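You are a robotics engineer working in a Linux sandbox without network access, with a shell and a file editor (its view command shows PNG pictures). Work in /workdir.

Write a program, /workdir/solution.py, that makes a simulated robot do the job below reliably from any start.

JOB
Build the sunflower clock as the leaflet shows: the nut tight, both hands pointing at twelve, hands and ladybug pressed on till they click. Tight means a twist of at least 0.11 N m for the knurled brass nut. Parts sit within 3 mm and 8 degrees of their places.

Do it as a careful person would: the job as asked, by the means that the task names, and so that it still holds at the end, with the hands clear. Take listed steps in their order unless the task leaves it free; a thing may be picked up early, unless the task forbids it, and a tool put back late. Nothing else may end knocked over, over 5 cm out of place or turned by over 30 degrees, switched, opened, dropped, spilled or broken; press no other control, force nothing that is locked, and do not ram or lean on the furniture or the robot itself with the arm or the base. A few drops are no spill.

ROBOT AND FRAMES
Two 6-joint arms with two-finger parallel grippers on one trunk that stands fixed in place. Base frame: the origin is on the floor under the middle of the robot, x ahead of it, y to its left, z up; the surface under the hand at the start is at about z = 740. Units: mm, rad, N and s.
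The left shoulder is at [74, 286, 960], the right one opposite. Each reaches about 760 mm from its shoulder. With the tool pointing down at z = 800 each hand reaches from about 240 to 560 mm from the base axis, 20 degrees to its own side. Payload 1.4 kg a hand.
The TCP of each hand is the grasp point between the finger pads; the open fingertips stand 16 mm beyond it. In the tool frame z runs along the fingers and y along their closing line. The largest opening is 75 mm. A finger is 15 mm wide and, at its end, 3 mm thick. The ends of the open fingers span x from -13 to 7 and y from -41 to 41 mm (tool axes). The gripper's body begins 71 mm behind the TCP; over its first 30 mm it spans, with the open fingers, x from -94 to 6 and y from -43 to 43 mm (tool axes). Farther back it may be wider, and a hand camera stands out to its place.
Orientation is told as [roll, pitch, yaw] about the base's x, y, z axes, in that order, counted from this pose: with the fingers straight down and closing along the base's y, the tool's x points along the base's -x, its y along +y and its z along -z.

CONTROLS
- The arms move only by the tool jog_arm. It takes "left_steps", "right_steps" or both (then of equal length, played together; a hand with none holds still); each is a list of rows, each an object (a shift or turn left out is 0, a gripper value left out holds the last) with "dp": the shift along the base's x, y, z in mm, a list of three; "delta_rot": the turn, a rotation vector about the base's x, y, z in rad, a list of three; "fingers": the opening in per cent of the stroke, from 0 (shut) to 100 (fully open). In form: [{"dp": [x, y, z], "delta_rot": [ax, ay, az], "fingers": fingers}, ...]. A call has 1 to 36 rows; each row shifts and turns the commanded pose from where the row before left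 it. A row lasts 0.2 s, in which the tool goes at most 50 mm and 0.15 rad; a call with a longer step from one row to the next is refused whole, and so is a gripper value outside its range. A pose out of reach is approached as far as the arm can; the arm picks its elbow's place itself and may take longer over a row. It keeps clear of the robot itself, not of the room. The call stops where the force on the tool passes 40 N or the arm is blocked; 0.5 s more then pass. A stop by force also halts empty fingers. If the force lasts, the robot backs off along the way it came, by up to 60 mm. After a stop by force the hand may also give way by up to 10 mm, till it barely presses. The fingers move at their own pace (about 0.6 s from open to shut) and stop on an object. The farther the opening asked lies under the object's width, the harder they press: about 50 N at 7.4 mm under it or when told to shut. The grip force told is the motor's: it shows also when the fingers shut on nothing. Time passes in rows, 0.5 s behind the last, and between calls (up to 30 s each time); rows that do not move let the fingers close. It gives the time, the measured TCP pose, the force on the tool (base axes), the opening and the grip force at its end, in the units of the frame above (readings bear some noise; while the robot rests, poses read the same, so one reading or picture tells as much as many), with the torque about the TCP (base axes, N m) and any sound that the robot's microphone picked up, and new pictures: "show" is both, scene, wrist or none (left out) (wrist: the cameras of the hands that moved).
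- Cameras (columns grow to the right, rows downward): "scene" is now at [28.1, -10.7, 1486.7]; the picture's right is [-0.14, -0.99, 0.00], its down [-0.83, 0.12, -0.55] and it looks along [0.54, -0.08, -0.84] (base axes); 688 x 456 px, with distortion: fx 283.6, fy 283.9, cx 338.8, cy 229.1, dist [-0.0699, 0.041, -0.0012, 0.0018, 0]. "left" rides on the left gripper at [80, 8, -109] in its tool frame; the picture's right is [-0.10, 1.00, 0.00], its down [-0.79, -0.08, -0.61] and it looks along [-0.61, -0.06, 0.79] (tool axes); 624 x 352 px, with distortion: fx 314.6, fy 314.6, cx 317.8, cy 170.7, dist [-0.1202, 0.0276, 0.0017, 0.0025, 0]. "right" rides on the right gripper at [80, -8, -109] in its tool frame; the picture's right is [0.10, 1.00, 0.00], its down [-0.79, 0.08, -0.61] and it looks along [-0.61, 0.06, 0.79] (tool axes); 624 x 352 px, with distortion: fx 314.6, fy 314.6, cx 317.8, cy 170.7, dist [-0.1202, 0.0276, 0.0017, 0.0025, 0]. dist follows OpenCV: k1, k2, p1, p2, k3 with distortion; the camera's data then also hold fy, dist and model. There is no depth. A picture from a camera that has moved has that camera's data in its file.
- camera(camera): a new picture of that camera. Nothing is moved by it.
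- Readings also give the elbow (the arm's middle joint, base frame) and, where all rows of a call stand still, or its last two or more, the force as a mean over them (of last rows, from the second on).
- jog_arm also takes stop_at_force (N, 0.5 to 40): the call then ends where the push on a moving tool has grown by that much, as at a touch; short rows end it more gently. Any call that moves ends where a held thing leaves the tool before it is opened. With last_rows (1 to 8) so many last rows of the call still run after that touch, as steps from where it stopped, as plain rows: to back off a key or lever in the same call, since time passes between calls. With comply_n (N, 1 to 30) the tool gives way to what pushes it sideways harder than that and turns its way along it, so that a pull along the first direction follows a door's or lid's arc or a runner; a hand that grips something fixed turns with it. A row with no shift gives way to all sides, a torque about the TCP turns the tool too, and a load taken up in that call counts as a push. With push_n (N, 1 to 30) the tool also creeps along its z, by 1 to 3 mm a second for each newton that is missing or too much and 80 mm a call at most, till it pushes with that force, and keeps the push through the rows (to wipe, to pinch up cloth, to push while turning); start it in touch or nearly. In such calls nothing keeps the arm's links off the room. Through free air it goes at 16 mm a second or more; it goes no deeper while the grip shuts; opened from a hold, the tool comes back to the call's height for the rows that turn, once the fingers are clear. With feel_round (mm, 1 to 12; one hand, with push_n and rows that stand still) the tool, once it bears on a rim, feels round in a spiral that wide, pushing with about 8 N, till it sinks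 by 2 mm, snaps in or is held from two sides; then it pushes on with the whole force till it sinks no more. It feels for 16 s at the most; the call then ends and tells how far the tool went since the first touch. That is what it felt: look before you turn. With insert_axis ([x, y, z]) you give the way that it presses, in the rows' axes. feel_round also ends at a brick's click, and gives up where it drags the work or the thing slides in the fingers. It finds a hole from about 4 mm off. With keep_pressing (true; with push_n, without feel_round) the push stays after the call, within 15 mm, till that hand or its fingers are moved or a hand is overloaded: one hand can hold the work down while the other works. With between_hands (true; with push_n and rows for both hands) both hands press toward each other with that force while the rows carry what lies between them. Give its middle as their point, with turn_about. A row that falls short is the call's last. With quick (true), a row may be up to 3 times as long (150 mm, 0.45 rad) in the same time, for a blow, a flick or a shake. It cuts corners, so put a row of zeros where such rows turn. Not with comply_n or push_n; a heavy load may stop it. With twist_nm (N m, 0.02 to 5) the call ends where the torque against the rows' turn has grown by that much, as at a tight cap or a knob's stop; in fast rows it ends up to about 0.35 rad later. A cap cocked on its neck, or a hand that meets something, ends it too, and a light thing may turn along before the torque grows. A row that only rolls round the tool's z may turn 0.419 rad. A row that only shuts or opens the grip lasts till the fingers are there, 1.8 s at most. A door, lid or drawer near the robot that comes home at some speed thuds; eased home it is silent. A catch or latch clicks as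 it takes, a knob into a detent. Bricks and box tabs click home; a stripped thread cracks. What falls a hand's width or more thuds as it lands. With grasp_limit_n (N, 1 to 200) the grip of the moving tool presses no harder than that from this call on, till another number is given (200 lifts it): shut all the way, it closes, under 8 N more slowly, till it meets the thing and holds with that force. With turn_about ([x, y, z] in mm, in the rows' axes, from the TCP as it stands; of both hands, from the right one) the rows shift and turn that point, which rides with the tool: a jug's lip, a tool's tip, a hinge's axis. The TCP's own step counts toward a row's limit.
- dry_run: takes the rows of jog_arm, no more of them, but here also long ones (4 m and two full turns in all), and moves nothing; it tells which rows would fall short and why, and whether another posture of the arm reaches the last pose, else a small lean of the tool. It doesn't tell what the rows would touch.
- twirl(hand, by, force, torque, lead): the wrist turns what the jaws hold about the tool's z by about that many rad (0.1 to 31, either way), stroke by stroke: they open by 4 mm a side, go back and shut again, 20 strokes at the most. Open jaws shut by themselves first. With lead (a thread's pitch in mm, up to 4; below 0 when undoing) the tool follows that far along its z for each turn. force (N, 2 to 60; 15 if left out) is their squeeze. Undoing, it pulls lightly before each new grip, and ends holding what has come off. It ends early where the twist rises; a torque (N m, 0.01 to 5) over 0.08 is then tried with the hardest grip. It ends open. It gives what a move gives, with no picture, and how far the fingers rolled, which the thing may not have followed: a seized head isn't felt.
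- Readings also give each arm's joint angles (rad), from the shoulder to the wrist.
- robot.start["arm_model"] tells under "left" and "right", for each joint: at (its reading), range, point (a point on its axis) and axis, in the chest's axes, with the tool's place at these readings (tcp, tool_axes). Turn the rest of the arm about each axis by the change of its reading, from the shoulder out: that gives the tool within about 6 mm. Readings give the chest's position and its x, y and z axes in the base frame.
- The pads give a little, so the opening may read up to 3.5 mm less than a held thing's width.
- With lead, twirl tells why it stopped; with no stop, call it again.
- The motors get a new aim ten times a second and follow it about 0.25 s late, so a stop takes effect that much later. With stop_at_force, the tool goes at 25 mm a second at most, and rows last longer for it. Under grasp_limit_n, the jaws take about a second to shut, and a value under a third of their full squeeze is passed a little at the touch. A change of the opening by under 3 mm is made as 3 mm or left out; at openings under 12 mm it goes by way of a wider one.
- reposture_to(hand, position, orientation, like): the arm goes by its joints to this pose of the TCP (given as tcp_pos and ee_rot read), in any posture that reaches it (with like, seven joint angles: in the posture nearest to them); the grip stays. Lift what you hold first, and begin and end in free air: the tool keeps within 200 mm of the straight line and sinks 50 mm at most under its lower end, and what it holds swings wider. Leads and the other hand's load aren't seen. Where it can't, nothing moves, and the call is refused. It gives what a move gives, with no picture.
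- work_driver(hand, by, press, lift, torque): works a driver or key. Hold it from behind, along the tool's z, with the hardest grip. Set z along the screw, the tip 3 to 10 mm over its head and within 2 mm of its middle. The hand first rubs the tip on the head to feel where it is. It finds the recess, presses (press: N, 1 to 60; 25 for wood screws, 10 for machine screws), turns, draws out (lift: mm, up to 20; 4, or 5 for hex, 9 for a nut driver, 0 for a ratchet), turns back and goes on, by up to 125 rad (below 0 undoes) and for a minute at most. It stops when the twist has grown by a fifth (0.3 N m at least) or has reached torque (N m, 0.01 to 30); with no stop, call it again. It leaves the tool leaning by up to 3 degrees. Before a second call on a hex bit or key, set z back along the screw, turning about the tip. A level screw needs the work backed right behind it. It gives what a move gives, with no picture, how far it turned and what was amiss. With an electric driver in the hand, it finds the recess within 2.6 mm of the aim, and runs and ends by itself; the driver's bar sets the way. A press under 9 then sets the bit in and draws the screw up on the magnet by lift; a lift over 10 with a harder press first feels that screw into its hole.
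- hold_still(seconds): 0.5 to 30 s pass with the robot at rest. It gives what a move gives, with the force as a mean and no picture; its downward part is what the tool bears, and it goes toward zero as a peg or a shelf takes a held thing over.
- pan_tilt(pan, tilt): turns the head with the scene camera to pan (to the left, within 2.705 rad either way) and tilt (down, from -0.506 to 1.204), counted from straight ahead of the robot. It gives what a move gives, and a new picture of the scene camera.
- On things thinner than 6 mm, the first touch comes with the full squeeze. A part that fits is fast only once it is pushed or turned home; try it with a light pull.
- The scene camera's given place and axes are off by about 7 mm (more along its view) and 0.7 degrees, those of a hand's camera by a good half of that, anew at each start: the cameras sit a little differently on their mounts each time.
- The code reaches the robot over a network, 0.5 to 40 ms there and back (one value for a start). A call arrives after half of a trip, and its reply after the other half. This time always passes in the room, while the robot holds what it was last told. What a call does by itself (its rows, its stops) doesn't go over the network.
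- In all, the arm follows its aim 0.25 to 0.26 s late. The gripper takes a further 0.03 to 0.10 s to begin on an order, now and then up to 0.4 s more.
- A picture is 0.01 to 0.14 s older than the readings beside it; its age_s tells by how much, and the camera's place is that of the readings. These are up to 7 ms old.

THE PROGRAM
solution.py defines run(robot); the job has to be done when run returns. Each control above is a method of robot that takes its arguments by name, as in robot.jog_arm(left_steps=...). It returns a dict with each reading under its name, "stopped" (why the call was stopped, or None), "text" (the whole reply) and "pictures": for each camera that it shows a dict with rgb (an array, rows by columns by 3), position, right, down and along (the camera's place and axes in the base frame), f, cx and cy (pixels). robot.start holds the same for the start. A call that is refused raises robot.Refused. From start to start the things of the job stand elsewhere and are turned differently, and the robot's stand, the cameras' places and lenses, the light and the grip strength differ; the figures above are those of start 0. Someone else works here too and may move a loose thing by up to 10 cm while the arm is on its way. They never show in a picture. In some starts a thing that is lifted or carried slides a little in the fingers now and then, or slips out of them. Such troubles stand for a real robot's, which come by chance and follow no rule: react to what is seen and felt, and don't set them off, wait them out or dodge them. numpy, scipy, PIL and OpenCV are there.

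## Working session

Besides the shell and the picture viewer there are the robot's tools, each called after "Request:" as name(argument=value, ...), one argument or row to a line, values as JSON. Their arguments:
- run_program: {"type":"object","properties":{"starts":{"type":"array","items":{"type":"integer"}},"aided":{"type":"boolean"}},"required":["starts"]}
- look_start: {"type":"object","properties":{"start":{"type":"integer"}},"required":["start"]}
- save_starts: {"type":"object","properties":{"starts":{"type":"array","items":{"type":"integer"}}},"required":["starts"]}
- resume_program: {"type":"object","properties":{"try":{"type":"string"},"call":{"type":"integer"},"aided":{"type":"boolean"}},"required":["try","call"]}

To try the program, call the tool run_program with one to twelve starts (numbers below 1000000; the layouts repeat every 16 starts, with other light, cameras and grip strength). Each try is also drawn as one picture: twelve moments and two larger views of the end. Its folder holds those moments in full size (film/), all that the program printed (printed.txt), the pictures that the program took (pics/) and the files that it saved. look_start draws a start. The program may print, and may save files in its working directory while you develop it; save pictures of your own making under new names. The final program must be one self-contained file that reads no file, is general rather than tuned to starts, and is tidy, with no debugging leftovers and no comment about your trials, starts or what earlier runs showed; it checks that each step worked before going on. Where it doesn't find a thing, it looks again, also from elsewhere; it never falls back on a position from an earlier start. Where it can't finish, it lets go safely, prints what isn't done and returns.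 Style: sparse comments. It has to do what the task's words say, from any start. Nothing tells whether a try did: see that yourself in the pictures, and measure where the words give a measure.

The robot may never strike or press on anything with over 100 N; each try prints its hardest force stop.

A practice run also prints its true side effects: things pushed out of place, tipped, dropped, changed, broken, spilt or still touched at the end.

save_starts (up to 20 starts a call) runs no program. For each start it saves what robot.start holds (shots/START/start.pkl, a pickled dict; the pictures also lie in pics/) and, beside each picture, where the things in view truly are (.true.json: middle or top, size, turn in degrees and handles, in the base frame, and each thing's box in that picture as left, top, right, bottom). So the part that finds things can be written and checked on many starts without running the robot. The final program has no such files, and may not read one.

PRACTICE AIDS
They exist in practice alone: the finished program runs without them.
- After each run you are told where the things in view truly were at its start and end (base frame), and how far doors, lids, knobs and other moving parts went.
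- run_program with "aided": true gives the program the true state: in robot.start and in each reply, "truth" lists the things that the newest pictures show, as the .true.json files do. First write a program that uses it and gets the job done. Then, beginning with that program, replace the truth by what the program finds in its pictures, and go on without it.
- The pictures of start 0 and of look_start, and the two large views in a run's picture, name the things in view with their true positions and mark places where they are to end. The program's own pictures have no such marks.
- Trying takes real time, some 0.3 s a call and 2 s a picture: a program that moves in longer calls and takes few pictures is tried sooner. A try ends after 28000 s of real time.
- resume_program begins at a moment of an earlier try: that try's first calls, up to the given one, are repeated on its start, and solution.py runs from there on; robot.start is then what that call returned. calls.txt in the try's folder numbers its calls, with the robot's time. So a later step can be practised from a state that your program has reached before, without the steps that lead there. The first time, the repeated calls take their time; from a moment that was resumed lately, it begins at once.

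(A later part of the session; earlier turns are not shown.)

```bash
cd /workdir && rm -f dev/limit.txt dev/resume.txt && ./build.sh dev/h.py && cat src/10_geom.py src/20_vision.py src/25_hand.py src/30_parts.py
```

```text
import cmath
import contextlib
import functools
import itertools
import math

import cv2
import numpy as np
from scipy.optimize import least_squares, linear_sum_assignment
from scipy.spatial import ConvexHull
from scipy.spatial.transform import Rotation

TABLE = 740.0
DOWN = np.diag([-1.0, 1.0, -1.0])
UP = np.array([0.0, 0.0, 1.0])
HERE = np.eye(4)


# ---------------------------------------------------------------- geometry

def rot(v):
    return cv2.Rodrigues(np.asarray(v, float))[0]


def rotvec(R):
    return Rotation.from_matrix(R).as_rotvec()


def pose(p=(0, 0, 0), R=None):
    T = np.eye(4)
    T[:3, 3] = p
    if R is not None:
        T[:3, :3] = R
    return T


def flat(x, y, z, yaw=0.0):
    return pose((x, y, z), rot([0, 0, yaw]))


def raised(T, h):
    return pose(T[:3, 3] + UP * h, T[:3, :3])


def levelled(T, z):
    return flat(T[0, 3], T[1, 3], z, heading(T))


def inv(T):
    return pose(-T[:3, :3].T @ T[:3, 3], T[:3, :3].T)


def apply(T, P):
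    return np.asarray(P, float) @ T[:3, :3].T + T[:3, 3]


def twist(x):
    return pose(x[:3], rot(x[3:]))


def untwist(T):
    return np.r_[T[:3, 3], rotvec(T[:3, :3])]


def heading(T):
    return math.atan2(T[1, 0], T[0, 0])


def lean(T):
    return math.acos(min(1.0, max(-1.0, T[2, 2])))


def wrap(a):
    return (a + math.pi) % (2 * math.pi) - math.pi


def norm(v):
    return float(np.linalg.norm(v))


def unit(v):
    return v / (np.linalg.norm(v, axis=-1, keepdims=True) + 1e-12)


def circle(r, n=24, at=(0, 0)):
    a = np.arange(n) * 2 * math.pi / n
    return np.c_[np.cos(a), np.sin(a)] * r + at


def rect(x0, x1, y0, y1):
    return np.array([[x0, y0], [x1, y0], [x1, y1], [x0, y1]], float)


def turned(outline, a):
    return outline @ rot([0, 0, a])[:2, :2].T


def inset(outline, d):
    e = unit(np.roll(outline, -1, 0) - outline)
    n1 = np.c_[-e[:, 1], e[:, 0]]
    n0 = np.roll(n1, 1, 0)
    return outline + d * (n0 + n1) / (1 + (n0 * n1).sum(1))[:, None]


def ring(outline, z):
    return np.c_[outline, np.full(len(outline), float(z))]


def prism(outline, z0, z1, bevel=0.0):
    if not bevel:
        return [ring(outline, z0), ring(outline, z1)]
    return [ring(outline, z0), ring(outline, z1 - bevel), ring(inset(outline, bevel), z1)]


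# ---------------------------------------------------------------- pictures

def ramp(x, a, b):
    return np.clip((x - a) / (b - a), 0, 1)


def band(x, a, b, c, d):
    return ramp(x, a, b) * ramp(x, d, c)


# Membership in a colour class by hue, saturation and value (the table's value is 1).
COLOURS = {
    "green": lambda h, s, v: band(h, 72, 88, 150, 170) * ramp(s, 0.2, 0.45) * ramp(v, 0.05, 0.12),
    "leaf": lambda h, s, v: band(h, 66, 78, 112, 125) * ramp(s, 0.3, 0.6) * ramp(v, 0.15, 0.3),
    "yellow": lambda h, s, v: band(h, 30, 38, 62, 75) * ramp(s, 0.35, 0.65) * ramp(v, 0.3, 0.5),
    "orange": lambda h, s, v: band(h, 4, 11, 30, 42) * ramp(s, 0.35, 0.65) * ramp(v, 0.3, 0.5),
    "red": lambda h, s, v: band(h, -30, -15, 10, 22) * ramp(s, 0.35, 0.6) * ramp(v, 0.25, 0.45),
    "wood": lambda h, s, v: band(h, 10, 22, 55, 80) * ramp(s, 0.1, 0.22) * ramp(v, 0.3, 0.55),
    "brass": lambda h, s, v: band(h, 15, 25, 58, 70) * ramp(s, 0.6, 0.8) * ramp(v, 0.2, 0.35),
    "pin": lambda h, s, v: band(h, 10, 20, 60, 76) * ramp(s, 0.4, 0.65),
    "brown": lambda h, s, v: band(h, -25, -8, 35, 50) * ramp(s, 0.18, 0.42) * ramp(v, 1.35, 1.0),
    "white": lambda h, s, v: ramp(s, 0.38, 0.18) * ramp(v, 0.6, 1.0),
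    "black": lambda h, s, v: ramp(v, 0.75, 0.4),
    "dark": lambda h, s, v: ramp(np.log(v + 0.03), -0.2, -1.75),
    "bright": lambda h, s, v: ramp(s, 0.3, 0.18) * ramp(v, 1.2, 1.4),
    "table": lambda h, s, v: ramp(s, 0.3, 0.18) * band(v, 0.4, 0.6, 1.25, 1.45),
}


class View:
    """A picture with its lens and the camera's pose T in the room."""

    def __init__(self, pic, T=None):
        self.K = np.array([[pic["f"], 0, pic["cx"]], [0, pic["fy"], pic["cy"]], [0, 0, 1]])
        self.dist = np.array(pic["dist"], float)
        given = pose(pic["position"], np.array([pic["right"], pic["down"], pic["along"]]).T)
        self.T = given if T is None else T
        self.raw = pic["rgb"]
        self.size = np.array(self.raw.shape[1::-1])
        rgb = self.raw.astype(np.float32)
        few = rgb[::3, ::3].reshape(-1, 3)
        top = few.max(1)
        grey = (top - few.min(1) < 0.24 * top) & (top > 70) & (top < 225)
        table = np.median(few[grey], axis=0) if grey.sum() > 300 else np.array([135.0, 132.0, 128.0])
        self.rgb = cv2.GaussianBlur(rgb / table.astype(np.float32), (0, 0), 0.6)
        h, self.s, self.v = cv2.split(cv2.cvtColor(self.rgb, cv2.COLOR_RGB2HSV))
        self.h = np.where(h > 270, h - 360, h)
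        self.maps, self.hand = {}, []

    def colour(self, name):
        if name not in self.maps:
            self.maps[name] = COLOURS[name](self.h, self.s, self.v).astype(np.float32)
        return self.maps[name]

    def pixels(self, X):
        """Pixels of points given in the camera's frame."""
        k1, k2, p1, p2, k3 = self.dist
        z = np.maximum(X[..., 2], 1.0)
        x, y = np.clip(X[..., 0] / z, -3, 3), np.clip(X[..., 1] / z, -3, 3)
        r = x * x + y * y
        g = 1 + r * (k1 + r * (k2 + r * k3))
        u = x * g + 2 * p1 * x * y + p2 * (r + 2 * x * x)
        w = y * g + 2 * p2 * x * y + p1 * (r + 2 * y * y)
        return np.stack([u * self.K[0, 0] + self.K[0, 2], w * self.K[1, 1] + self.K[1, 2]], -1)

    def project(self, P):
        return self.pixels(apply(inv(self.T), P))

    def rays(self, uv):
        """Directions in the camera's frame, with a depth of 1."""
        uv = np.asarray(uv, float).reshape(-1, 1, 2)
        xy = cv2.undistortPointsIter(uv, self.K, self.dist, None, None, (1, 12, 0)).reshape(-1, 2)
        return np.c_[xy, np.ones(len(xy))]

    def onto(self, uv, z):
        d = self.rays(uv) @ self.T[:3, :3].T
        return self.T[:3, 3] + d * ((z - self.T[2, 3]) / np.minimum(d[:, 2], -1e-3))[:, None]

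    def masked(self):
        """Where the camera's own gripper fills the picture."""
        mask = np.zeros(self.v.shape, np.uint8)
        for shape, T in self.hand:
            X = apply(T, shape.points)
            for k in range(len(shape.colours)):
                mine = X[(shape.solid == k) & (np.hypot(X[:, 0], X[:, 1]) < 1.7 * X[:, 2])]
                if len(mine):
                    cv2.fillConvexPoly(mask, cv2.convexHull(self.pixels(mine).round().astype(np.int32)), 1)
        return cv2.dilate(mask, np.ones((7, 7), np.uint8))

    def within(self, uv, margin=0):
        return ((uv >= margin) & (uv <= self.size - 1 - margin)).all(-1)


def sample(image, uv):
    uv = uv.astype(np.float32)
    return cv2.remap(image, uv[..., 0], uv[..., 1], cv2.INTER_LINEAR, borderMode=cv2.BORDER_REPLICATE)


class Shape:
    """Solids as (colour, rings from bottom to top), and holes as (colour, outline, colour inside)."""

    def __init__(self, solids, holes=(), step=2.0):
        self.colours = [c for c, _ in solids]
        self.corners = np.vstack([r for _, rings in solids for r in rings])
        self.blocks = [np.vstack(rings) for _, rings in solids]
        self.rims = [rim for _, rim, _ in holes]
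        self.radius, self.top = np.linalg.norm(self.corners[:, :2], axis=1).max(), self.corners[:, 2].max()
        self.middle = (self.blocks[0].max(0) + self.blocks[0].min(0)) / 2
        self.bound = np.linalg.norm(self.corners - self.middle, axis=1).max()
        self.planes, self.balls, edges = [], [], []
        for k, (_, rings) in enumerate(solids):
            pts = np.vstack(rings)
            eq = ConvexHull(pts).equations
            self.planes.append(eq[np.unique(eq.round(3), axis=0, return_index=True)[1]])
            mid = (pts.max(0) + pts.min(0)) / 2
            self.balls.append((mid, np.linalg.norm(pts - mid, axis=1).max()))
            nxt = [np.roll(r, -1, 0) for r in rings]
            sides = [unit(np.cross(b1 - a0, b0 - a1) * -1) for a0, a1, b0, b1 in zip(rings, nxt, rings[1:], nxt[1:])]
            sides = [s * np.sign((s * (r - r.mean(0))).sum()) for s, r in zip(sides, rings)]
            caps = [np.tile(unit(np.cross(r, n).sum(0)) * sign, (len(r), 1))
                    for r, n, sign in ((rings[0], nxt[0], -1), (rings[-1], nxt[-1], 1))]
            faces = [caps[0]] + sides + [caps[1]]
            for i, r in enumerate(rings):
                edges += [(*e, k, -1) for e in zip(r, nxt[i], faces[i], faces[i + 1])]
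            for i, s in enumerate(sides):
                edges += [(*e, k, -1) for e in zip(rings[i], rings[i + 1], np.roll(s, 1, 0), s)]
        self.walls, self.starts = np.vstack(self.planes), np.cumsum([0] + [len(p) for p in self.planes[:-1]])
        self.holes = [(c, inner) for c, _, inner in holes]
        for j, (_, rim, _) in enumerate(holes):
            nxt = np.roll(rim, -1, 0)
            up = unit(np.cross(rim, nxt).sum(0))
            edges += [(a, b, up, np.cross(up, unit(b - a)), -1, j) for a, b in zip(rim, nxt)]
        a, b, n1, n2, solid, hole = (np.array(x) for x in zip(*edges))
        self.a, self.b = a, b
        count = np.maximum(1, np.round(np.linalg.norm(b - a, axis=1) / step)).astype(int)
        self.edge = np.repeat(np.arange(len(a)), count)
        self.t = np.concatenate([(np.arange(n) + 0.5) / n for n in count])[:, None]
        e = self.edge
        self.points = a[e] + (b - a)[e] * self.t
        self.along = unit(b - a)[e]
        self.weight = np.minimum(1.0, np.linalg.norm(b - a, axis=1) / step)[e]
        self.n1, self.n2, self.solid, self.hole = n1[e], n2[e], solid[e], hole[e]


def cast(rays, things, skip=None):
    """Depth and colour of what rays from the camera meet first; things are (shape, pose in the camera)."""
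    depth = np.full(len(rays), np.inf)
    colour = np.full(len(rays), "", dtype="U8")
    length = (rays * rays).sum(1)
    for i, (shape, T) in enumerate(things):
        m = apply(T, shape.middle)
        if (m @ m - (rays @ m) ** 2 / length).min() > shape.bound ** 2:
            continue
        o, d = inv(T)[:3, 3], rays @ T[:3, :3]
        for k, (eq, (mid, radius)) in enumerate(zip(shape.planes, shape.balls)):
            m = mid - o
            near = m @ m - (d @ m) ** 2 / length < radius ** 2
            if i == 0 and skip is not None:
                near &= skip != k
            idx = np.flatnonzero(near)
            if not len(idx):
                continue
            slope = d[idx] @ eq[:, :3].T
            t = -(eq[:, :3] @ o + eq[:, 3]) / np.where(np.abs(slope) < 1e-9, 1e-9, slope)
            enter = np.where(slope < -1e-9, t, -np.inf).max(1)
            leave = np.where(slope >= -1e-9, t, np.inf).min(1)
            hit = (enter < leave) & (enter > 0) & (enter < depth[idx])
            depth[idx[hit]] = enter[hit]
            colour[idx[hit]] = shape.colours[k]
    return depth, colour


def outline(view, shape, T, others, margin=2.5):
    """Visible outline samples of a shape at T (camera frame): indices, outward normals, colours within and without."""
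    sight = inv(T)[:3, 3] - shape.points
    f1, f2 = (shape.n1 * sight).sum(1), (shape.n2 * sight).sum(1)
    idx = np.flatnonzero(np.where(shape.hole < 0, f1 * f2 < 0, f1 > 0.25 * np.linalg.norm(sight, axis=1)))
    X = apply(T, shape.points[idx])
    uv = view.pixels(X)
    keep = view.within(uv, 4) & (X[:, 2] > 20)
    idx, X, uv = idx[keep], X[keep], uv[keep]
    if not len(idx):
        return idx, uv, np.array([], "U8"), np.array([], "U8"), np.zeros(0)
    tangent = view.pixels(X + 0.5 * shape.along[idx] @ T[:3, :3].T) - uv
    span = np.linalg.norm(tangent, axis=1)
    normal = unit(np.c_[tangent[:, 1], -tangent[:, 0]])
    hole = shape.hole[idx]
    out = np.where(hole[:, None] < 0, shape.n1[idx] + shape.n2[idx], shape.n2[idx])
    normal *= np.sign(((view.pixels(X + 0.5 * out @ T[:3, :3].T) - uv) * normal).sum(1))[:, None]
    inner = np.array([shape.colours[s] if h < 0 else shape.holes[h][0] for s, h in zip(shape.solid[idx], hole)], "U8")
    things = [(shape, T)] + list(others)
    skip = shape.solid[idx]
    depth, colour = cast(view.rays(np.r_[uv - margin * normal, uv + margin * normal]), things, np.r_[skip, skip])
    (d_in, d_out), (c_in, outer) = np.split(depth, 2), np.split(colour, 2)
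    slack = X[:, 2] - 2.5 * margin * X[:, 2] / view.K[0, 0]
    outer = np.where(hole < 0, outer, np.array([shape.holes[h][1] if h >= 0 else "" for h in hole], "U8"))
    keep = ((d_in > slack) | ((c_in == inner) & (hole < 0))) & (d_out > slack) & (outer != inner)
    weight = shape.weight[idx] * np.minimum(1.0, span * 2 * X[:, 2] / view.K[0, 0]) ** 2
    return idx[keep], normal[keep], inner[keep], outer[keep], weight[keep]


def edges_near(view, uv, normal, inner, outer, reach):
    """Offset along each normal to the nearest edge with the right colour within, and its strength."""
    s = np.arange(-reach - 3, reach + 3.01, 0.5)
    grid = uv[:, None] + s[None, :, None] * normal[:, None]
    member = np.zeros(grid.shape[:2], np.float32)
    for name in set(inner):
        rows = inner == name
        member[rows] = sample(view.colour({"black": "dark"}.get(name, name)), grid[rows])
    rgb = sample(view.rgb, grid)
    dark = outer == "hole"
    member[dark] = rgb[dark].max(2) / np.maximum(rgb[dark].max((1, 2)), 0.2)[:, None]
    drop = (member[:, 2:-10] + member[:, 4:-8] - member[:, 8:-4] - member[:, 10:-2]) / 2
    k = (drop * np.exp(-0.25 * (s[6:-6] / reach) ** 2)).argmax(1)
    n = np.arange(len(uv))
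    strength, k = drop[n, k], k + 6
    within, without = rgb[n, k - 5], rgb[n, k + 5]
    # Judged across the part's own colour, its shading doesn't shift the edge.
    own = unit(within)
    vivid = ~dark & ~np.isin(inner, ("black", "brown", "white")) & ~np.isin(outer, ("black", "brown"))
    axis = without - within
    axis -= own * (own * axis).sum(1, keepdims=True) * np.where(vivid & (inner != "wood"), 0.85, 0.0)[:, None]
    line = (rgb * unit(axis)[:, None]).sum(2)
    slope = np.pad(line[:, 2:] - line[:, :-2], ((0, 0), (1, 1)))
    window = k[:, None] + np.arange(-4, 5)
    j = window[n, slope[n[:, None], window].argmax(1)]
    a, b, c = slope[n, j - 1], slope[n, j], slope[n, j + 1]
    offset = s[j] + 0.5 * np.clip(0.5 * (a - c) / np.minimum(a - 2 * b + c, -1e-6), -1, 1)
    return offset, ramp(strength, 0.15, 0.5) * ramp(b, 0.01, 0.04)


class Fit:
    def __init__(self, T, share, count):
        self.T, self.share, self.count = T, share, count

    def good(self, share=0.6, count=20):
        return self.share >= share and self.count >= count


def fit(view, parts, T, sigma, others=(), reaches=(8, 5, 3, 2, 2)):
    """Refines the pose T (camera frame) of a group of (shape, pose in the group) on its outlines.

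    sigma is the doubt about the prior pose, in the group's own axes. Others may hide parts of it."""
    prior = T
    firm = 1 / np.asarray(sigma, float) ** 2
    share, count, P, drawn = 0.0, 0, None, None
    for reach in reaches:
        if P is None or np.abs(view.pixels(apply(T, P)) - drawn).mean() > 1.0:
            found = []
            for i, (shape, at) in enumerate(parts):
                rest = [(s, T @ a) for j, (s, a) in enumerate(parts) if j != i] + list(others)
                idx, normal, inner, outer, weight = outline(view, shape, T @ at, rest)
                found.append((apply(at, shape.points[idx]), normal, inner, outer, weight))
            P, normal, inner, outer, weight = (np.concatenate(x) for x in zip(*found))
            if len(P) < 6:
                return Fit(T, 0.0, 0)
            drawn = view.pixels(apply(T, P))
        uv = view.pixels(apply(T, P))
        offset, strength = edges_near(view, uv, normal, inner, outer, reach)
        goal = (uv * normal).sum(1) + offset
        for scale in np.maximum(0.5, reach * np.array([0.6, 0.4, 0.25, 0.2])):
            here = (view.pixels(apply(T, P)) * normal).sum(1)
            J = np.stack([((view.pixels(apply(T @ twist(d), P)) * normal).sum(1) - here) / d.sum()
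                          for d in np.diag([1e-2] * 3 + [1e-4] * 3)], 1)
            miss = goal - here
            w = weight * strength / (1 + (miss / scale) ** 2) ** 2 / max(1.0, scale) ** 2
            H = J.T @ (J * w[:, None])
            T = T @ twist(np.linalg.solve(H + np.diag(firm), J.T @ (w * miss) - firm * untwist(inv(prior) @ T)))
        agree = weight * (np.abs(miss) < 1.2) * (strength > 0.3)
        share, count = agree.sum() / weight.sum(), agree.sum()
    return Fit(T, share, count)


def refine(view, parts, T, sigma, others=(), reaches=(8, 5, 3, 2, 2)):
    """As fit, with all poses in the room and the camera's own gripper in the way."""
    eye = inv(view.T)
    found = fit(view, parts, eye @ T, sigma, view.hand + [(s, eye @ U) for s, U in others], reaches)
    found.T = view.T @ found.T
    return found


def gap(points, things):
    """The least distance of points from things, given as (shape, pose); at most 30."""
    least = 30.0
    for shape, T in things:
        P = (points - T[:3, 3]) @ T[:3, :3]
        P = P[(np.hypot(P[:, 0], P[:, 1]) < shape.radius + least) & (P[:, 2] < shape.top + least)]
        if len(P):
            out = P @ shape.walls[:, :3].T + shape.walls[:, 3]
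            least = min(least, np.maximum.reduceat(out, shape.starts, axis=1).min())
    return least


# ---------------------------------------------------------------- the gripper

SIDE = {"right": 1, "left": -1}
TIP = 16.0
# Sections of a finger: z, rear x, front x, inner y, outer y.
FINGER_END = [(-30, -46.5, 7, 2.3, 15.5), (-9.5, -26.8, 7, 0.6, 7.1), (TIP, -5.2, 7, 0, 2.75)]
FINGER_ROOTS = ([(-60.9, -66, 7, 1.7, 25.1), (-52.7, -60, 7, 1.7, 25.1)],
                [(-68.6, -66, 5.6, 2.7, 24.5), (-47.7, -56, 5.6, 2.7, 24.4)])


@functools.lru_cache(maxsize=None)
def gripper(side, width):
    def span(x0, x1, y0, y1, sign):
        return rect(x0, x1, *sorted((sign * (width / 2 + y0), sign * (width / 2 + y1))))

    solids = [("black", prism(rect(-94, -0.9, -37.8, 37.8), -100, -68.9))]
    for sign, root, front in zip((SIDE[side], -SIDE[side]), FINGER_ROOTS, (-20, 5.7)):
        rings = [ring(span(*s[1:], sign), s[0]) for s in root + FINGER_END]
        solids += [("black", rings[:4]), ("black", rings[3:]),
                   ("black", prism(span(-94, front, -35, 20, sign), -72, -61.7))]
    return Shape(solids)


@functools.lru_cache(maxsize=None)
def gripper_points(side, width):
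    """Points on the gripper and its camera, dense on the fingers' ends."""
    P = gripper(side, width).points
    box = np.array(list(itertools.product((-21, 0, 8), (-21, 0, 21), (-23, 0))))
    camera = box @ rot([0, -0.657, 0]).T + [80, -8 * SIDE[side], -109]
    return np.vstack([P[P[:, 2] > -25][::2], P[P[:, 2] <= -25][::9], camera])


# ---------------------------------------------------------------- the kit
# Each part's origin is on its underside, under its hole; x points to twelve or to its tip.

DECK, PEG_TOP, PEG_RING, BUG_PIN = 16.0, 27.0, 68.0, -172.0
RAIL, DIAL_STAND = 18.0, 24.0


def mirrored(half):
    half = np.array(half, float)
    return np.vstack([half * [1, -1], half[::-1]])


def keyed(half, cut):
    return np.array([[-half, -half], [half, -half], [half, half - cut], [half - cut, half], [-half, half]])


def rod(radius, z0, z1, bevel=0.0, x=0.0, n=16):
    return prism(circle(radius, n, (x, 0)), z0, z1, bevel)


def back_shape():
    boards = [circle(86.2, 48), rect(-183.4, -80, -10.4, 10.4), rect(-155.4, -134.6, -29.3, 29.3)]
    pegs = [turned(rect(-7, 7, -3, 3) + [PEG_RING, 0], k * math.pi / 6) for k in range(12)]
    pegs += [rect(-4.1, 4.1, -4.1, 4.1) + [-145, y] for y in (19, -19)]
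    return Shape([("green", prism(b, 0, DECK, 0.4)) for b in boards]
                 + [("wood", prism(p, DECK, PEG_TOP, 0.9)) for p in pegs]
                 + [("pin", rod(2.6, DECK, 37, 0.6, 44, 10)), ("pin", rod(3, DECK, 23.5, 0.6, BUG_PIN, 12))])


def movement_shape():
    return Shape([("black", prism(keyed(28.2, 14.1), 0, 22, 1)), ("pin", rod(5.05, 22, 46.9, 0.8)),
                  ("white", rod(3.2, 46.9, 56.4, 0.4)), ("pin", rod(1.7, 56.4, 64.6, 0.6, n=10))])


def petal_shape(colour):
    half = [(-11.9, 7.9), (5, 11.8), (16.7, 15.6), (26.4, 16.5), (37.1, 13.4), (47.5, 7), (54.4, 1.6)]
    return Shape([(colour, prism(mirrored(half), 0, 13.8, 1.8))],
                 [(colour, ring(rect(-7.25, 7.25, -3.2, 3.2), 13.8), "hole")])


def leaf_shape():
    half = [(-10.1, 8), (3.9, 11.5), (17.7, 17), (28, 18.1), (39.7, 14.5), (50.9, 7.5), (58.2, 1.7)]
    return Shape([("leaf", prism(mirrored(half), 0, 14, 1.8))],
                 [("leaf", ring(rect(-4.35, 4.35, -4.35, 4.35), 14), "hole")])


def dial_shape():
    return Shape([("brown", rod(78.2, 0, 5, 0.5, n=48)), ("brown", rod(20.5, 5, 14.7, n=24))],
                 [("brown", ring(circle(5.5, 16), 14.7), "hole")])


def nut_shape(foot):
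    return Shape([("brass", rod(12.85, foot, 8.5, 0.5, n=24))], [("brass", ring(circle(5.1, 16), 8.5), "hole")], 1.2)


def hand_shape(colour, hub, hole, blade):
    return Shape([(colour, rod(hub, 0, 8.5, n=24)), (colour, prism(mirrored(blade), 0, 1.5))],
                 [(colour, ring(circle(hole, 12), 8.5), "hole")], 1.2)


def ladybug_shape():
    dome = [ring(circle(10.6 * math.cos(a)), 7.8 + 8.6 * math.sin(a)) for a in (0, 0.35, 0.7, 1.05, 1.35)]
    head = [ring(circle(4.4 * math.cos(a), 12, (9.8, 0)), 5 + 4.4 * math.sin(a)) for a in (-1.2, -0.6, 0, 0.6, 1.2)]
    return Shape([("red", [ring(circle(10.6), 0)] + dome), ("black", head)], step=1.2)


def rack_shape():
    rails = [prism(rect(x - 2.7, x + 2.7, -58.5, 58.5), 7.7, RAIL) for x in (0, 33.3)]
    return Shape([("wood", p) for p in [prism(rect(-19.5, 78.3, -60.7, 60.7), 0, 7.7)] + rails])


SHAPES = {
    "back": back_shape(), "movement": movement_shape(), "orange petal": petal_shape("orange"),
    "yellow petal": petal_shape("yellow"), "leaf": leaf_shape(), "dial": dial_shape(), "nut": nut_shape(0),
    "hour hand": hand_shape("white", 7.9, 2.95, [(7, 2.65), (29, 5.4), (43, 0.95)]),
    "minute hand": hand_shape("red", 7.6, 1.7, [(7, 2.5), (45.2, 3.65), (66.5, 0.7)]),
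    "ladybug": ladybug_shape(), "rack": rack_shape(),
}
# On the dial the nut's side mirrors the brown, and only its top shows.
NUT_TOP = nut_shape(7.7)
STAND = Shape([("wood", rod(58, 0, DIAL_STAND))])
LEAFLET = Shape([("white", [ring(rect(0, 220, -215, 215), 0), ring(rect(110, 115, -215, 215), 280)])], step=100)
ON_RACK = {"nut": flat(0, -44, RAIL), "hour hand": flat(0, 0, RAIL), "minute hand": flat(0, 42, RAIL)}


def petal_seat(hour):
    return flat(0, 0, 0, -hour * math.pi / 6) @ flat(PEG_RING, 0, DECK)


# The leaflet's steps: each kind with its seats on the back.
SEATS = {
    "movement": [flat(0, 0, 8)],
    "orange petal": [petal_seat(h) for h in range(12) if h % 3 == 0],
    "yellow petal": [petal_seat(h) for h in range(12) if h % 3],
    "leaf": [flat(-145, 19 * s, DECK, s * math.pi / 2) for s in (1, -1)],
    "dial": [flat(0, 0, 31)],
    "nut": [flat(0, 0, 46.8)],
    "hour hand": [flat(0, 0, 56.6)],
    "minute hand": [flat(0, 0, 65.8)],
    "ladybug": [flat(BUG_PIN, 0, DECK)],
}

KINDS = {NUT_TOP: "nut", **{shape: kind for kind, shape in SHAPES.items()}}


def seat_of(shape, T):
    return min(SEATS[KINDS[shape]], key=lambda seat: norm((seat - T)[:3, 3]))


# Heights at which a part that is off its mark comes to stand on its way down.
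LEDGES = {
    "movement": [DECK], "orange petal": [PEG_TOP], "yellow petal": [PEG_TOP], "leaf": [PEG_TOP],
    "dial": [72.6, 64.4, 54.9, 37], "nut": [72.6, 64.4], "hour hand": [72.6, 64.4], "minute hand": [72.6],
    "ladybug": [23.5],
}
TIGHTEST = {"dial": 54.9, "nut": 64.4}
THREAD_START, TIGHT = 53.9, 0.11
SNAPS = ("hour hand", "minute hand", "ladybug")

ENDS, SIDES = (0, math.pi), (math.pi / 2, -math.pi / 2)
ANY = tuple(k * math.pi / 6 for k in range(12))
ALONG = tuple(a + b for a in ENDS for b in (0, 0.55, -0.55))


def holds(yaws, x, z, width):
    """For each heading to take a part by: where the fingertips go (along x, above the underside) and its width there."""
    return dict.fromkeys(yaws, (x, z, width))


PETAL_HOLDS = {**holds(ENDS, 25, 2.5, 33), **holds(SIDES, 21.25, 2.5, 66.3)}
HOLDS = {
    "movement": holds(ANY[::3], 0, 10.5, 56.4), "orange petal": PETAL_HOLDS, "yellow petal": PETAL_HOLDS,
    "leaf": {**holds(ENDS, 26, 2.5, 36), **holds(SIDES, 24.05, 2.5, 68.3)}, "dial": holds(ANY, 0, 7, 41.5),
    "nut": holds(ANY, 0, 2.5, 25.7), "hour hand": holds(ALONG, 0, 2, 15.8), "minute hand": holds(ALONG, 0, 2, 15.5),
    "ladybug": holds(ALONG, 0, 1.5, 21),
}
# Petals and leaves droop over the board's edge, this far from their holes.
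BRINKS = {"orange petal": 18.0, "yellow petal": 18.0, "leaf": 10.0}
```

```bash
cd /workdir && cat src/35_find.py src/40_kin.py src/45_arm.py
```

```text
# ---------------------------------------------------------------- finding things

def overhead(view, z, box, mm):
    """The pixels of a grid on the plane z (rows along y), and which of them show it."""
    x, y = np.meshgrid(np.arange(box[0], box[1], mm), np.arange(box[2], box[3], mm))
    X = apply(inv(view.T), np.stack([x, y, np.full(x.shape, float(z))], -1))
    uv = view.pixels(X)
    known = view.within(uv) & (np.hypot(X[..., 0], X[..., 1]) < 1.7 * X[..., 2])
    if view.hand:
        known &= sample(view.masked, uv) == 0
    return uv, known


def stencil(parts, mm, yaw):
    """Weights for each colour that a group shows from above, and for a band around it; its origin is in the middle."""
    blocks = [(c, apply(T, b)) for s, T in parts for c, b in zip(s.colours, s.blocks)]
    blocks += [("hole", apply(T, rim) + UP * 0.1) for s, T in parts for rim in s.rims]
    skirt = 0.35 * min(parts[0][0].top, 22) + mm
    n = math.ceil((max(np.linalg.norm(b[:, :2], axis=1).max() for _, b in blocks) + skirt + 8) / mm)
    names = sorted({c for c, _ in blocks})
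    fine = np.zeros((6 * n + 3,) * 2, np.uint8)
    for c, b in sorted(blocks, key=lambda block: block[1][:, 2].max()):
        points = ((turned(b[:, :2], yaw) / mm + n) * 3 + 1).round().astype(np.int32)
        cv2.fillConvexPoly(fine, cv2.convexHull(points), names.index(c) + 1)
    away = cv2.distanceTransform((fine == 0).astype(np.uint8), cv2.DIST_L2, 3) * mm / 3

    def coarse(mask):
        return cv2.resize(mask.astype(np.float32), (2 * n + 1,) * 2, interpolation=cv2.INTER_AREA)

    masks = {c: coarse(fine == k + 1) for k, c in enumerate(names) if c != "hole"}
    masks = {c: m for c, m in masks.items() if m.sum() > 0.03 * (fine > 0).sum() / 9}
    area, band_ = sum(m.sum() for m in masks.values()), coarse((away > skirt) & (away < skirt + 7))
    return {c: m / area for c, m in masks.items()}, band_ / band_.sum()


def spot(view, parts, z, box, most=1, bare=True, least=0.55):
    """Rough poses of a group that lies at the height z within box, with bare table around it or not."""
    main = parts[0][0]
    size = max(norm(T[:2, 3]) + s.radius for s, T in parts)
    mm = 4.0 if size > 70 else 2.5 if size > 30 else 1.5
    wide = np.array(box) + np.array([-1, 1, -1, 1]) * (size + 20)
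    uv, known = overhead(view, z + 1.2 * main.middle[2], wide, mm)

    @functools.lru_cache(maxsize=None)
    def layer(colour):
        return np.where(known, sample(view.colour({"white": "bright"}.get(colour, colour)), uv), np.float32(0.4))

    rest = layer("table") if bare else 1 - layer(main.colours[0])
    count = 1 if main in (SHAPES["dial"], SHAPES["nut"]) else 72 if size > 150 else 24 if size > 30 else 12
    best, which = np.zeros_like(rest), np.zeros_like(rest)
    for yaw in np.arange(count) * 2 * math.pi / count:
        inside, outside = stencil(parts, mm, yaw)
        score = sum(cv2.filter2D(layer(c), -1, m) for c, m in inside.items()) * cv2.filter2D(rest, -1, outside)
        which[score > best] = yaw
        best = np.maximum(best, score)
    found = []
    while len(found) < most and best.max() > least:
        row, col = np.unravel_index(best.argmax(), best.shape)
        T = flat(wide[0] + col * mm, wide[2] + row * mm, z, which[row, col])
        cv2.circle(best, (int(col), int(row)), int(0.4 * main.radius / mm), 0, -1)
        apart = all(norm(apply(T, main.middle) - apply(U, main.middle)) > 0.55 * main.radius for U in found)
        if apart and box[0] <= T[0, 3] <= box[1] and box[2] <= T[1, 3] <= box[3]:
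            found.append(T)
    return found


def around(T, reach):
    return T[0, 3] - reach, T[0, 3] + reach, T[1, 3] - reach, T[1, 3] + reach


@functools.lru_cache(maxsize=None)
def numerals():
    image = np.zeros((640, 640), np.uint8)
    for hour in range(1, 13):
        (w, h), _ = cv2.getTextSize(str(hour), cv2.FONT_HERSHEY_SIMPLEX, 2.3, 10)
        x, y = 320 + 252 * math.sin(hour * math.pi / 6), 320 - 252 * math.cos(hour * math.pi / 6)
        cv2.putText(image, str(hour), (round(x - w / 2), round(y + h / 2 - 3)), cv2.FONT_HERSHEY_SIMPLEX, 2.3, 255, 10)
    return cv2.GaussianBlur(image.astype(np.float32), (0, 0), 3)


def dial_heading(view, T):
    """The dial's pose with x toward its twelve, and how far that reading leads the next best."""
    a, r = np.meshgrid(np.arange(360) * math.pi / 180, np.arange(52.0, 75.0))
    P = np.stack([r * np.cos(a), r * np.sin(a), np.full(a.shape, 5.0)], -1)
    uv = view.project(apply(T, P))
    known = view.within(uv) & ((sample(view.masked, uv) == 0) if view.hand else True)
    if known.mean() < 0.3:
        return T, 0.0
    seen = sample(view.rgb[..., 2], uv)
    seen = (seen - seen[known].mean()) * known
    model = sample(numerals(), 319.5 - 4 * P[..., 1::-1])
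    model -= model.mean()
    rolled = [np.roll(model, k, 1) * known for k in range(360)]
    match = np.array([(m * seen).sum() / (norm(m) * norm(seen) + 1e-9) for m in rolled])
    k = int(match.argmax())
    match = np.roll(match, -k)
    k += 0.5 * (match[-1] - match[1]) / min(match[-1] - 2 * match[0] + match[1], -1e-9)
    return T @ flat(0, 0, 0, math.radians(k)), match[0] - match[15:-15].max()


def find_leaflet(view):
    """The leaflet as a wedge that leans back from its foot, or None."""
    box, mm = (450, 1300, -800, 800), 4.0
    uv, known = overhead(view, TABLE, box, mm)
    bright = known & (sample(view.colour("bright"), uv) > 0.5)
    bright = cv2.morphologyEx(bright.astype(np.uint8), cv2.MORPH_CLOSE, np.ones((5, 5), np.uint8))
    for contour in sorted(cv2.findContours(bright, cv2.RETR_EXTERNAL, cv2.CHAIN_APPROX_NONE)[0], key=len)[:-4:-1]:
        hull = cv2.approxPolyDP(cv2.convexHull(contour), 3, True)[:, 0] * mm + box[::2]
        for a, b in zip(hull, np.roll(hull, -1, 0)):
            mid, along = (a + b) / 2, a - b
            if 330 < along[1] < 520 and abs(along[0]) < 0.5 * along[1] and mid[0] < 900 and abs(mid[1]) < 500:
                return flat(*mid, TABLE, math.atan2(-along[0], along[1]))
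    return None


def find_left_edge(view):
    """The y at which the grey table gives way to the wall behind it, or None."""
    box, mm = (320, 860, 340, 780), 4.0
    uv, known = overhead(view, TABLE, box, mm)
    s, v = sample(view.s, uv), sample(view.v, uv)
    known &= (v > 0.55) & (s < 0.6)
    steps = np.where(known[6:] & known[:-6], s[6:] - s[:-6], np.nan)
    rise = np.array([np.nanmedian(row) if np.isfinite(row).sum() > 20 else 0.0 for row in steps])
    rows = np.flatnonzero(rise > 0.6 * rise.max())
    return box[2] + mm * (rows[0] + 5.5) if rise.max() > 0.08 else None


# ---------------------------------------------------------------- the arms

JOINTS = [0, 1, 3, 4, 5, 6]
STIFFNESS = np.array([80.0, 80.0, 80.0, 10.0, 10.0, 10.0])


def about(axis, a):
    c, s = math.cos(a), math.sin(a)
    return np.array([[[1, 0, 0], [0, c, -s], [0, s, c]], [[c, 0, s], [0, 1, 0], [-s, 0, c]],
                     [[c, -s, 0], [s, c, 0], [0, 0, 1]]][axis])


class Chain:
    """Kinematics in closed form: a turret, three parallel pitch joints, a yaw joint and a roll joint."""

    def __init__(self, model, chest):
        # The left arm counts its turret, yaw and roll the other way round.
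        sign, middle = np.array([1, 0, 0, 0, 1, 1]) * (model["axis"][0][2] - 1) + 1, np.eye(6)[4] * math.pi / 2
        q, *stops = (np.c_[model["at"], model["range"]][JOINTS].T - middle) * sign + middle
        self.low, self.high = np.sort(stops, axis=0)
        P, roll = np.array(model["point"])[JOINTS] + chest, unit(np.array(model["axis"][-1]))
        self.base = P[0] * [1, 1, 0]
        wrist = P[5] + roll * (roll @ (P[4] - P[5]))
        plane = (np.vstack([P[1:4], wrist]) - self.base) @ about(2, q[0])
        spots = plane[:, 2] + 1j * plane[:, 0]
        self.shoulder = spots[0]
        self.links = np.diff(spots) * np.exp(-1j * np.cumsum(q[1:4]))
        self.tool = np.eye(4)
        axes = Rotation.from_matrix(np.array(model["tool_axes"]).T).as_matrix()
        self.tool = inv(self.fk(q)) @ pose(np.array(model["tcp"]) + chest, axes)
        self.flange = inv(self.tool)

    def fk(self, q):
        w = self.shoulder + self.links @ np.exp(1j * np.cumsum(q[1:4]))
        turret = about(2, q[0])
        R = turret @ about(1, q[1] + q[2] + q[3]) @ about(0, q[4] - math.pi / 2) @ about(2, q[5])
        return pose(self.base + turret @ [w.imag, 0, w.real], R) @ self.tool

    def ik(self, T):
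        """The joints for T; beyond reach, those of the stretched arm."""
        W = T @ self.flange
        x, y, z = W[:3, 3] - self.base
        turret = math.atan2(y, x)
        R = about(2, -turret) @ W[:3, :3]
        pitch = math.atan2(R[0, 2], R[2, 2]) % (2 * math.pi)
        upper, fore, hand = self.links
        d = z + 1j * math.hypot(x, y) - self.shoulder - hand * cmath.exp(1j * pitch)
        cosine = (abs(d) ** 2 - abs(upper) ** 2 - abs(fore) ** 2) / (2 * abs(upper) * abs(fore))
        elbow = math.acos(min(1.0, max(-1.0, cosine))) - cmath.phase(fore / upper)
        lift = cmath.phase(d / (upper + fore * cmath.exp(1j * elbow)))
        yaw = math.pi / 2 - math.asin(min(1.0, max(-1.0, R[1, 2])))
        return np.array([turret, lift, elbow, pitch - lift - elbow, yaw, math.atan2(R[1, 0], R[1, 1])])

    def flex(self, q, force):
        """How far the motors' aim must lead for the tool to push with this force."""
        p = self.fk(q)[:3, 3]
        return np.array([(self.fk(q + d)[:3, 3] - p) @ force for d in np.eye(6) * 1e-3]) / STIFFNESS

    def slack(self, q):
        """How far q is from the joints' stops and from the stretched arm."""
        return min((q - self.low).min(), (self.high - q).min(), (q[2] - 0.45) / 3)


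LEVER = np.array([420.0, 420.0, 300.0, 240.0, 170.0, 60.0])
WRIST = np.array([0, 0, 0, 1, 1, 1])


class Trouble(Exception):
    """A step went wrong and has to be begun anew."""


def tool_pose(reply, side):
    return pose(reply[side + "_tcp_pos"], Rotation.from_euler("xyz", reply[side + "_ee_rot"]).as_matrix() @ DOWN)


def stance(p, yaw, pitch=0.0):
    return pose(p, about(2, yaw) @ about(1, pitch) @ DOWN)


class Arm:
    """Poses are true ones; q is what the motors read, and aim is the pose that they are taken to be heading for."""

    def __init__(self, robot, side):
        self.robot, self.side = robot, side
        self.chain = Chain(robot.start["arm_model"][side], np.array(robot.start["chest position"]))
        self.aim, self.doubt = tool_pose(robot.start, side), 0.5
        self.offset, self.wear = np.zeros(6), np.ones(6)
        self.play, self.lag, self.pushing, self.heard = 0.003, 0.0, 0.0, ""
        self.parked, self.calibrated, self.wall = False, False, 500.0
        self.q = self.chain.ik(tool_pose(robot.start, side))
        self.take(robot.start)
        self.mount = self.find_mount(robot.start["pictures"][side])

    def find_mount(self, pic):
        view = View(pic)
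        given = inv(view.T) @ tool_pose(self.reply, self.side)
        hand = [(gripper(self.side, round(self.width, 1)), HERE)]
        found = fit(view, hand, given, [6, 4, 6, 0.005, 0.005, 0.005], reaches=(30, 25, 15, 10, 8, 5, 3, 2))
        return inv(found.T if found.good(0.4, 60) else given)

    def take(self, reply):
        q = self.chain.ik(tool_pose(reply, self.side))
        self.lag = float(np.clip(self.lag + (q[0] - self.q[0]) / self.play, -1, 1))
        self.reply, self.q, self.width = reply, q, reply[self.side + "_width"]
        self.heard += str(reply.get("heard", ""))

    @property
    def joints(self):
        return self.q + self.offset - np.eye(6)[0] * self.play * self.lag

    @property
    def T(self):
        return self.chain.fk(self.joints)

    def friction(self, q):
        """By how much each joint trails its aim; the shoulder does so the more, the farther the arm reaches."""
        reach = norm((self.chain.fk(q)[:3, 3] - self.chain.base)[:2])
        return np.array([4.5, 0.031 * reach, 6.0, 3.5, 4.0, 3.5]) * 1e-3 * self.wear

    def bearing(self, p):
        return math.atan2(p[1] - self.chain.base[1], p[0] - self.chain.base[0])

    def points(self, opening):
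        return gripper_points(self.side, float(min(75, math.ceil(opening))))

    def slack(self, T, opening=40):
        """How freely the arm takes the pose T; below zero it can't, or meets the wall or the plate that it stands on."""
        q = self.chain.ik(T) - self.offset
        slack = self.chain.slack(q)
        if slack > 0 and T[0, 3] < 345:
            P = np.vstack([apply(U, self.points(opening)) for U in (T, self.chain.fk(q))])
            if ((P[:, 0] < 168) & (P[:, 2] < 854) & (np.abs(P[:, 1]) < 490)).any():
                return -1.0
        if slack > 0 and T[1, 3] > self.wall - 330:
            wrist = apply(T, [[-45, 0, -140], [-45, 0, -250]])
            if max(apply(T, self.points(opening))[:, 1].max() + 25, wrist[:, 1].max() + 75) > self.wall:
                return -1.0
        return slack

    def view(self):
        view = View(self.reply["pictures"][self.side], self.T @ self.mount)
        view.hand = [(gripper(self.side, round(self.width, 1)), inv(self.mount))]
        return view

    def jog(self, rows, show=False, **options):
        self.parked = False
        try:
            self.take(self.robot.jog_arm(**{self.side + "_steps": rows}, show="wrist" if show else "none", **options))
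        except self.robot.Refused as refusal:
            raise Trouble("a move was refused: %s" % refusal) from None
        why = self.reply["stopped"] or next((key for key in self.reply if "out of reach" in key), None)
        if why:
            self.aim, self.doubt, self.pushing = self.chain.fk(self.q), 1.0, 0.0
        return why

    def grip(self, opening, show=False):
        self.jog([{"fingers": min(100.0, opening / 0.75)}] + [{}] * show, show)

    def follow(self, path, opening=None, show=False, free=True, push=0.0, **options):
        """Runs through true joint angles, a row each, leading every joint by its friction and the push down.

        Gives why it was stopped; in free air a stop is trouble."""
        q0, steps = self.q, np.diff(np.vstack([self.joints, path]), axis=0)
        rows, way, lag, pushes = [], np.zeros(6), self.lag, np.broadcast_to(push, len(path))
        total, aim = np.abs(steps.sum(0)) * LEVER, self.aim
        for k, goal in enumerate(path):
            ahead = steps[k:k + 3].sum(0)
            way = np.where((np.abs(ahead) * LEVER > 0.3) | ((way == 0) & (total > 0.15)), np.sign(ahead), way)
            lag = way[0] or lag
            wanted = goal - self.offset + np.eye(6)[0] * self.play * lag
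            lead = way * self.friction(goal) + (self.chain.flex(goal, -UP * pushes[k]) if pushes[k] else 0)
            T = self.chain.fk(np.clip(wanted + lead, self.chain.low, self.chain.high))
            n = math.ceil(max(norm(T[:3, 3] - aim[:3, 3]) / (49 if free else 10), norm(rotvec(T[:3, :3] @ aim[:3, :3].T)) / 0.148, 1))
            for left in range(n, 0, -1):
                dp = ((T[:3, 3] - aim[:3, 3]) / left).round(1)
                turn = (rotvec(T[:3, :3] @ aim[:3, :3].T) / left).round(4)
                aim = pose(aim[:3, 3] + dp, rot(turn) @ aim[:3, :3])
                rows.append({"dp": dp.tolist(), "delta_rot": turn.tolist()})
        if opening is not None:
            rows[0]["fingers"] = min(100.0, opening / 0.75)
        rows += [{}] * show
        for k in range(0, len(rows), 36):
            why = self.jog(rows[k:k + 36], show and k + 36 >= len(rows), **options)
            if why and free:
                raise Trouble("the %s arm was stopped: %s" % (self.side, why))
            if why:
                return why
        self.aim, self.pushing = aim, pushes[-1]
        if free:
            lead, friction = self.chain.ik(aim) - self.q, self.friction(self.q)
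            moved = (self.q - q0) * way > 0.003
            error = lead - np.where(moved, way * friction, np.clip(lead, -friction, friction))
            self.aim = self.chain.fk(self.q + lead - error * self.doubt)
            if self.doubt < 1:
                self.wear = np.clip(self.wear + 0.1 * np.clip(error * way / friction, -0.7, 0.7), 0.5, 1.8)
            self.doubt = 1.0 if self.doubt == 1 and not moved[:4].all() else 0.5
        return None

    def straight(self, A, B, step=25.0):
        shift, turn = B[:3, 3] - A[:3, 3], rotvec(B[:3, :3] @ A[:3, :3].T)
        n = math.ceil(max(norm(shift) / step, norm(turn) / 0.1, 250 * abs(self.chain.ik(B) - self.chain.ik(A))[2] / step))
        return [self.chain.ik(pose(A[:3, 3] + shift * s, rot(turn * s) @ A[:3, :3])) for s in np.arange(1, n + 1) / max(n, 1)]

    def arc(self, A, B):
        """From A to B by way of the joints, without sinking under the straight line or swinging out to the wall."""
        a, b = self.chain.ik(A), self.chain.ik(B)
        n = math.ceil(max(np.abs(b - a).max() / 0.135, abs(b[0] - a[0] - b[5] + a[5]) / 0.135,
                          (np.abs(b - a) * LEVER)[[0, 2]].max() / 42, norm(B[:3, 3] - A[:3, 3]) / 42, 1))
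        path = []
        for s in np.arange(1, n + 1) / n:
            q = a + (b - a) * s
            P = self.chain.fk(q)
            P[2, 3] = A[2, 3] + (B[2, 3] - A[2, 3]) * s
            P[1, 3] = min(P[1, 3], max(A[1, 3], B[1, 3], self.wall - 200))
            level = self.chain.ik(P)
            path.append(level if self.chain.slack(level - self.offset) > 0 else q)
        return path

    def glide(self, path, **options):
        """Follows a path and eases into its end."""
        path = [self.joints] + path
        return self.follow(path[1:-1] + [0.3 * path[max(-2, -len(path))] + 0.7 * path[-1], path[-1]], **options)

    def line(self, T, step=25.0, **options):
        return self.glide(self.straight(self.T, T, step), **options)

    def trimmed(self, H, goal):
        """Joints that bring what is held at H to the goal's place and heading, with the turret and elbow at rest."""
        def miss(q):
            E = inv(goal) @ self.chain.fk(q) @ H
            return np.r_[E[:3, 3], heading(E)]

        q, moves = self.joints, np.eye(6)[[1, 3, 4, 5]]
        for _ in range(3):
            J = np.array([miss(q + 1e-4 * d) - miss(q) for d in moves]).T / 1e-4
            q = q - np.linalg.solve(J, miss(q)) @ moves
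        return q

    def aim_at(self, H, goal, within):
        """Sets the wrist so that the shoulder alone will lower what is held at H to the goal; gives that last turn."""
        for _ in range(5):
            error = self.trimmed(H, goal) - self.joints
            reach = np.abs(error * WRIST * LEVER)
            if reach.max() < within:
                break
            self.follow([self.joints + error * (reach > within / 2)])
        return max(0.0, (self.trimmed(H, goal) - self.joints)[1])

    def bear(self, T, force, rows=4, **options):
        """Stays at the pose T, in touch, and changes the push down."""
        pushes = np.r_[np.linspace(self.pushing, force, rows + 1)[1:], force]
        return self.follow([self.chain.ik(T)] * len(pushes), free=False, push=pushes, **options)
```

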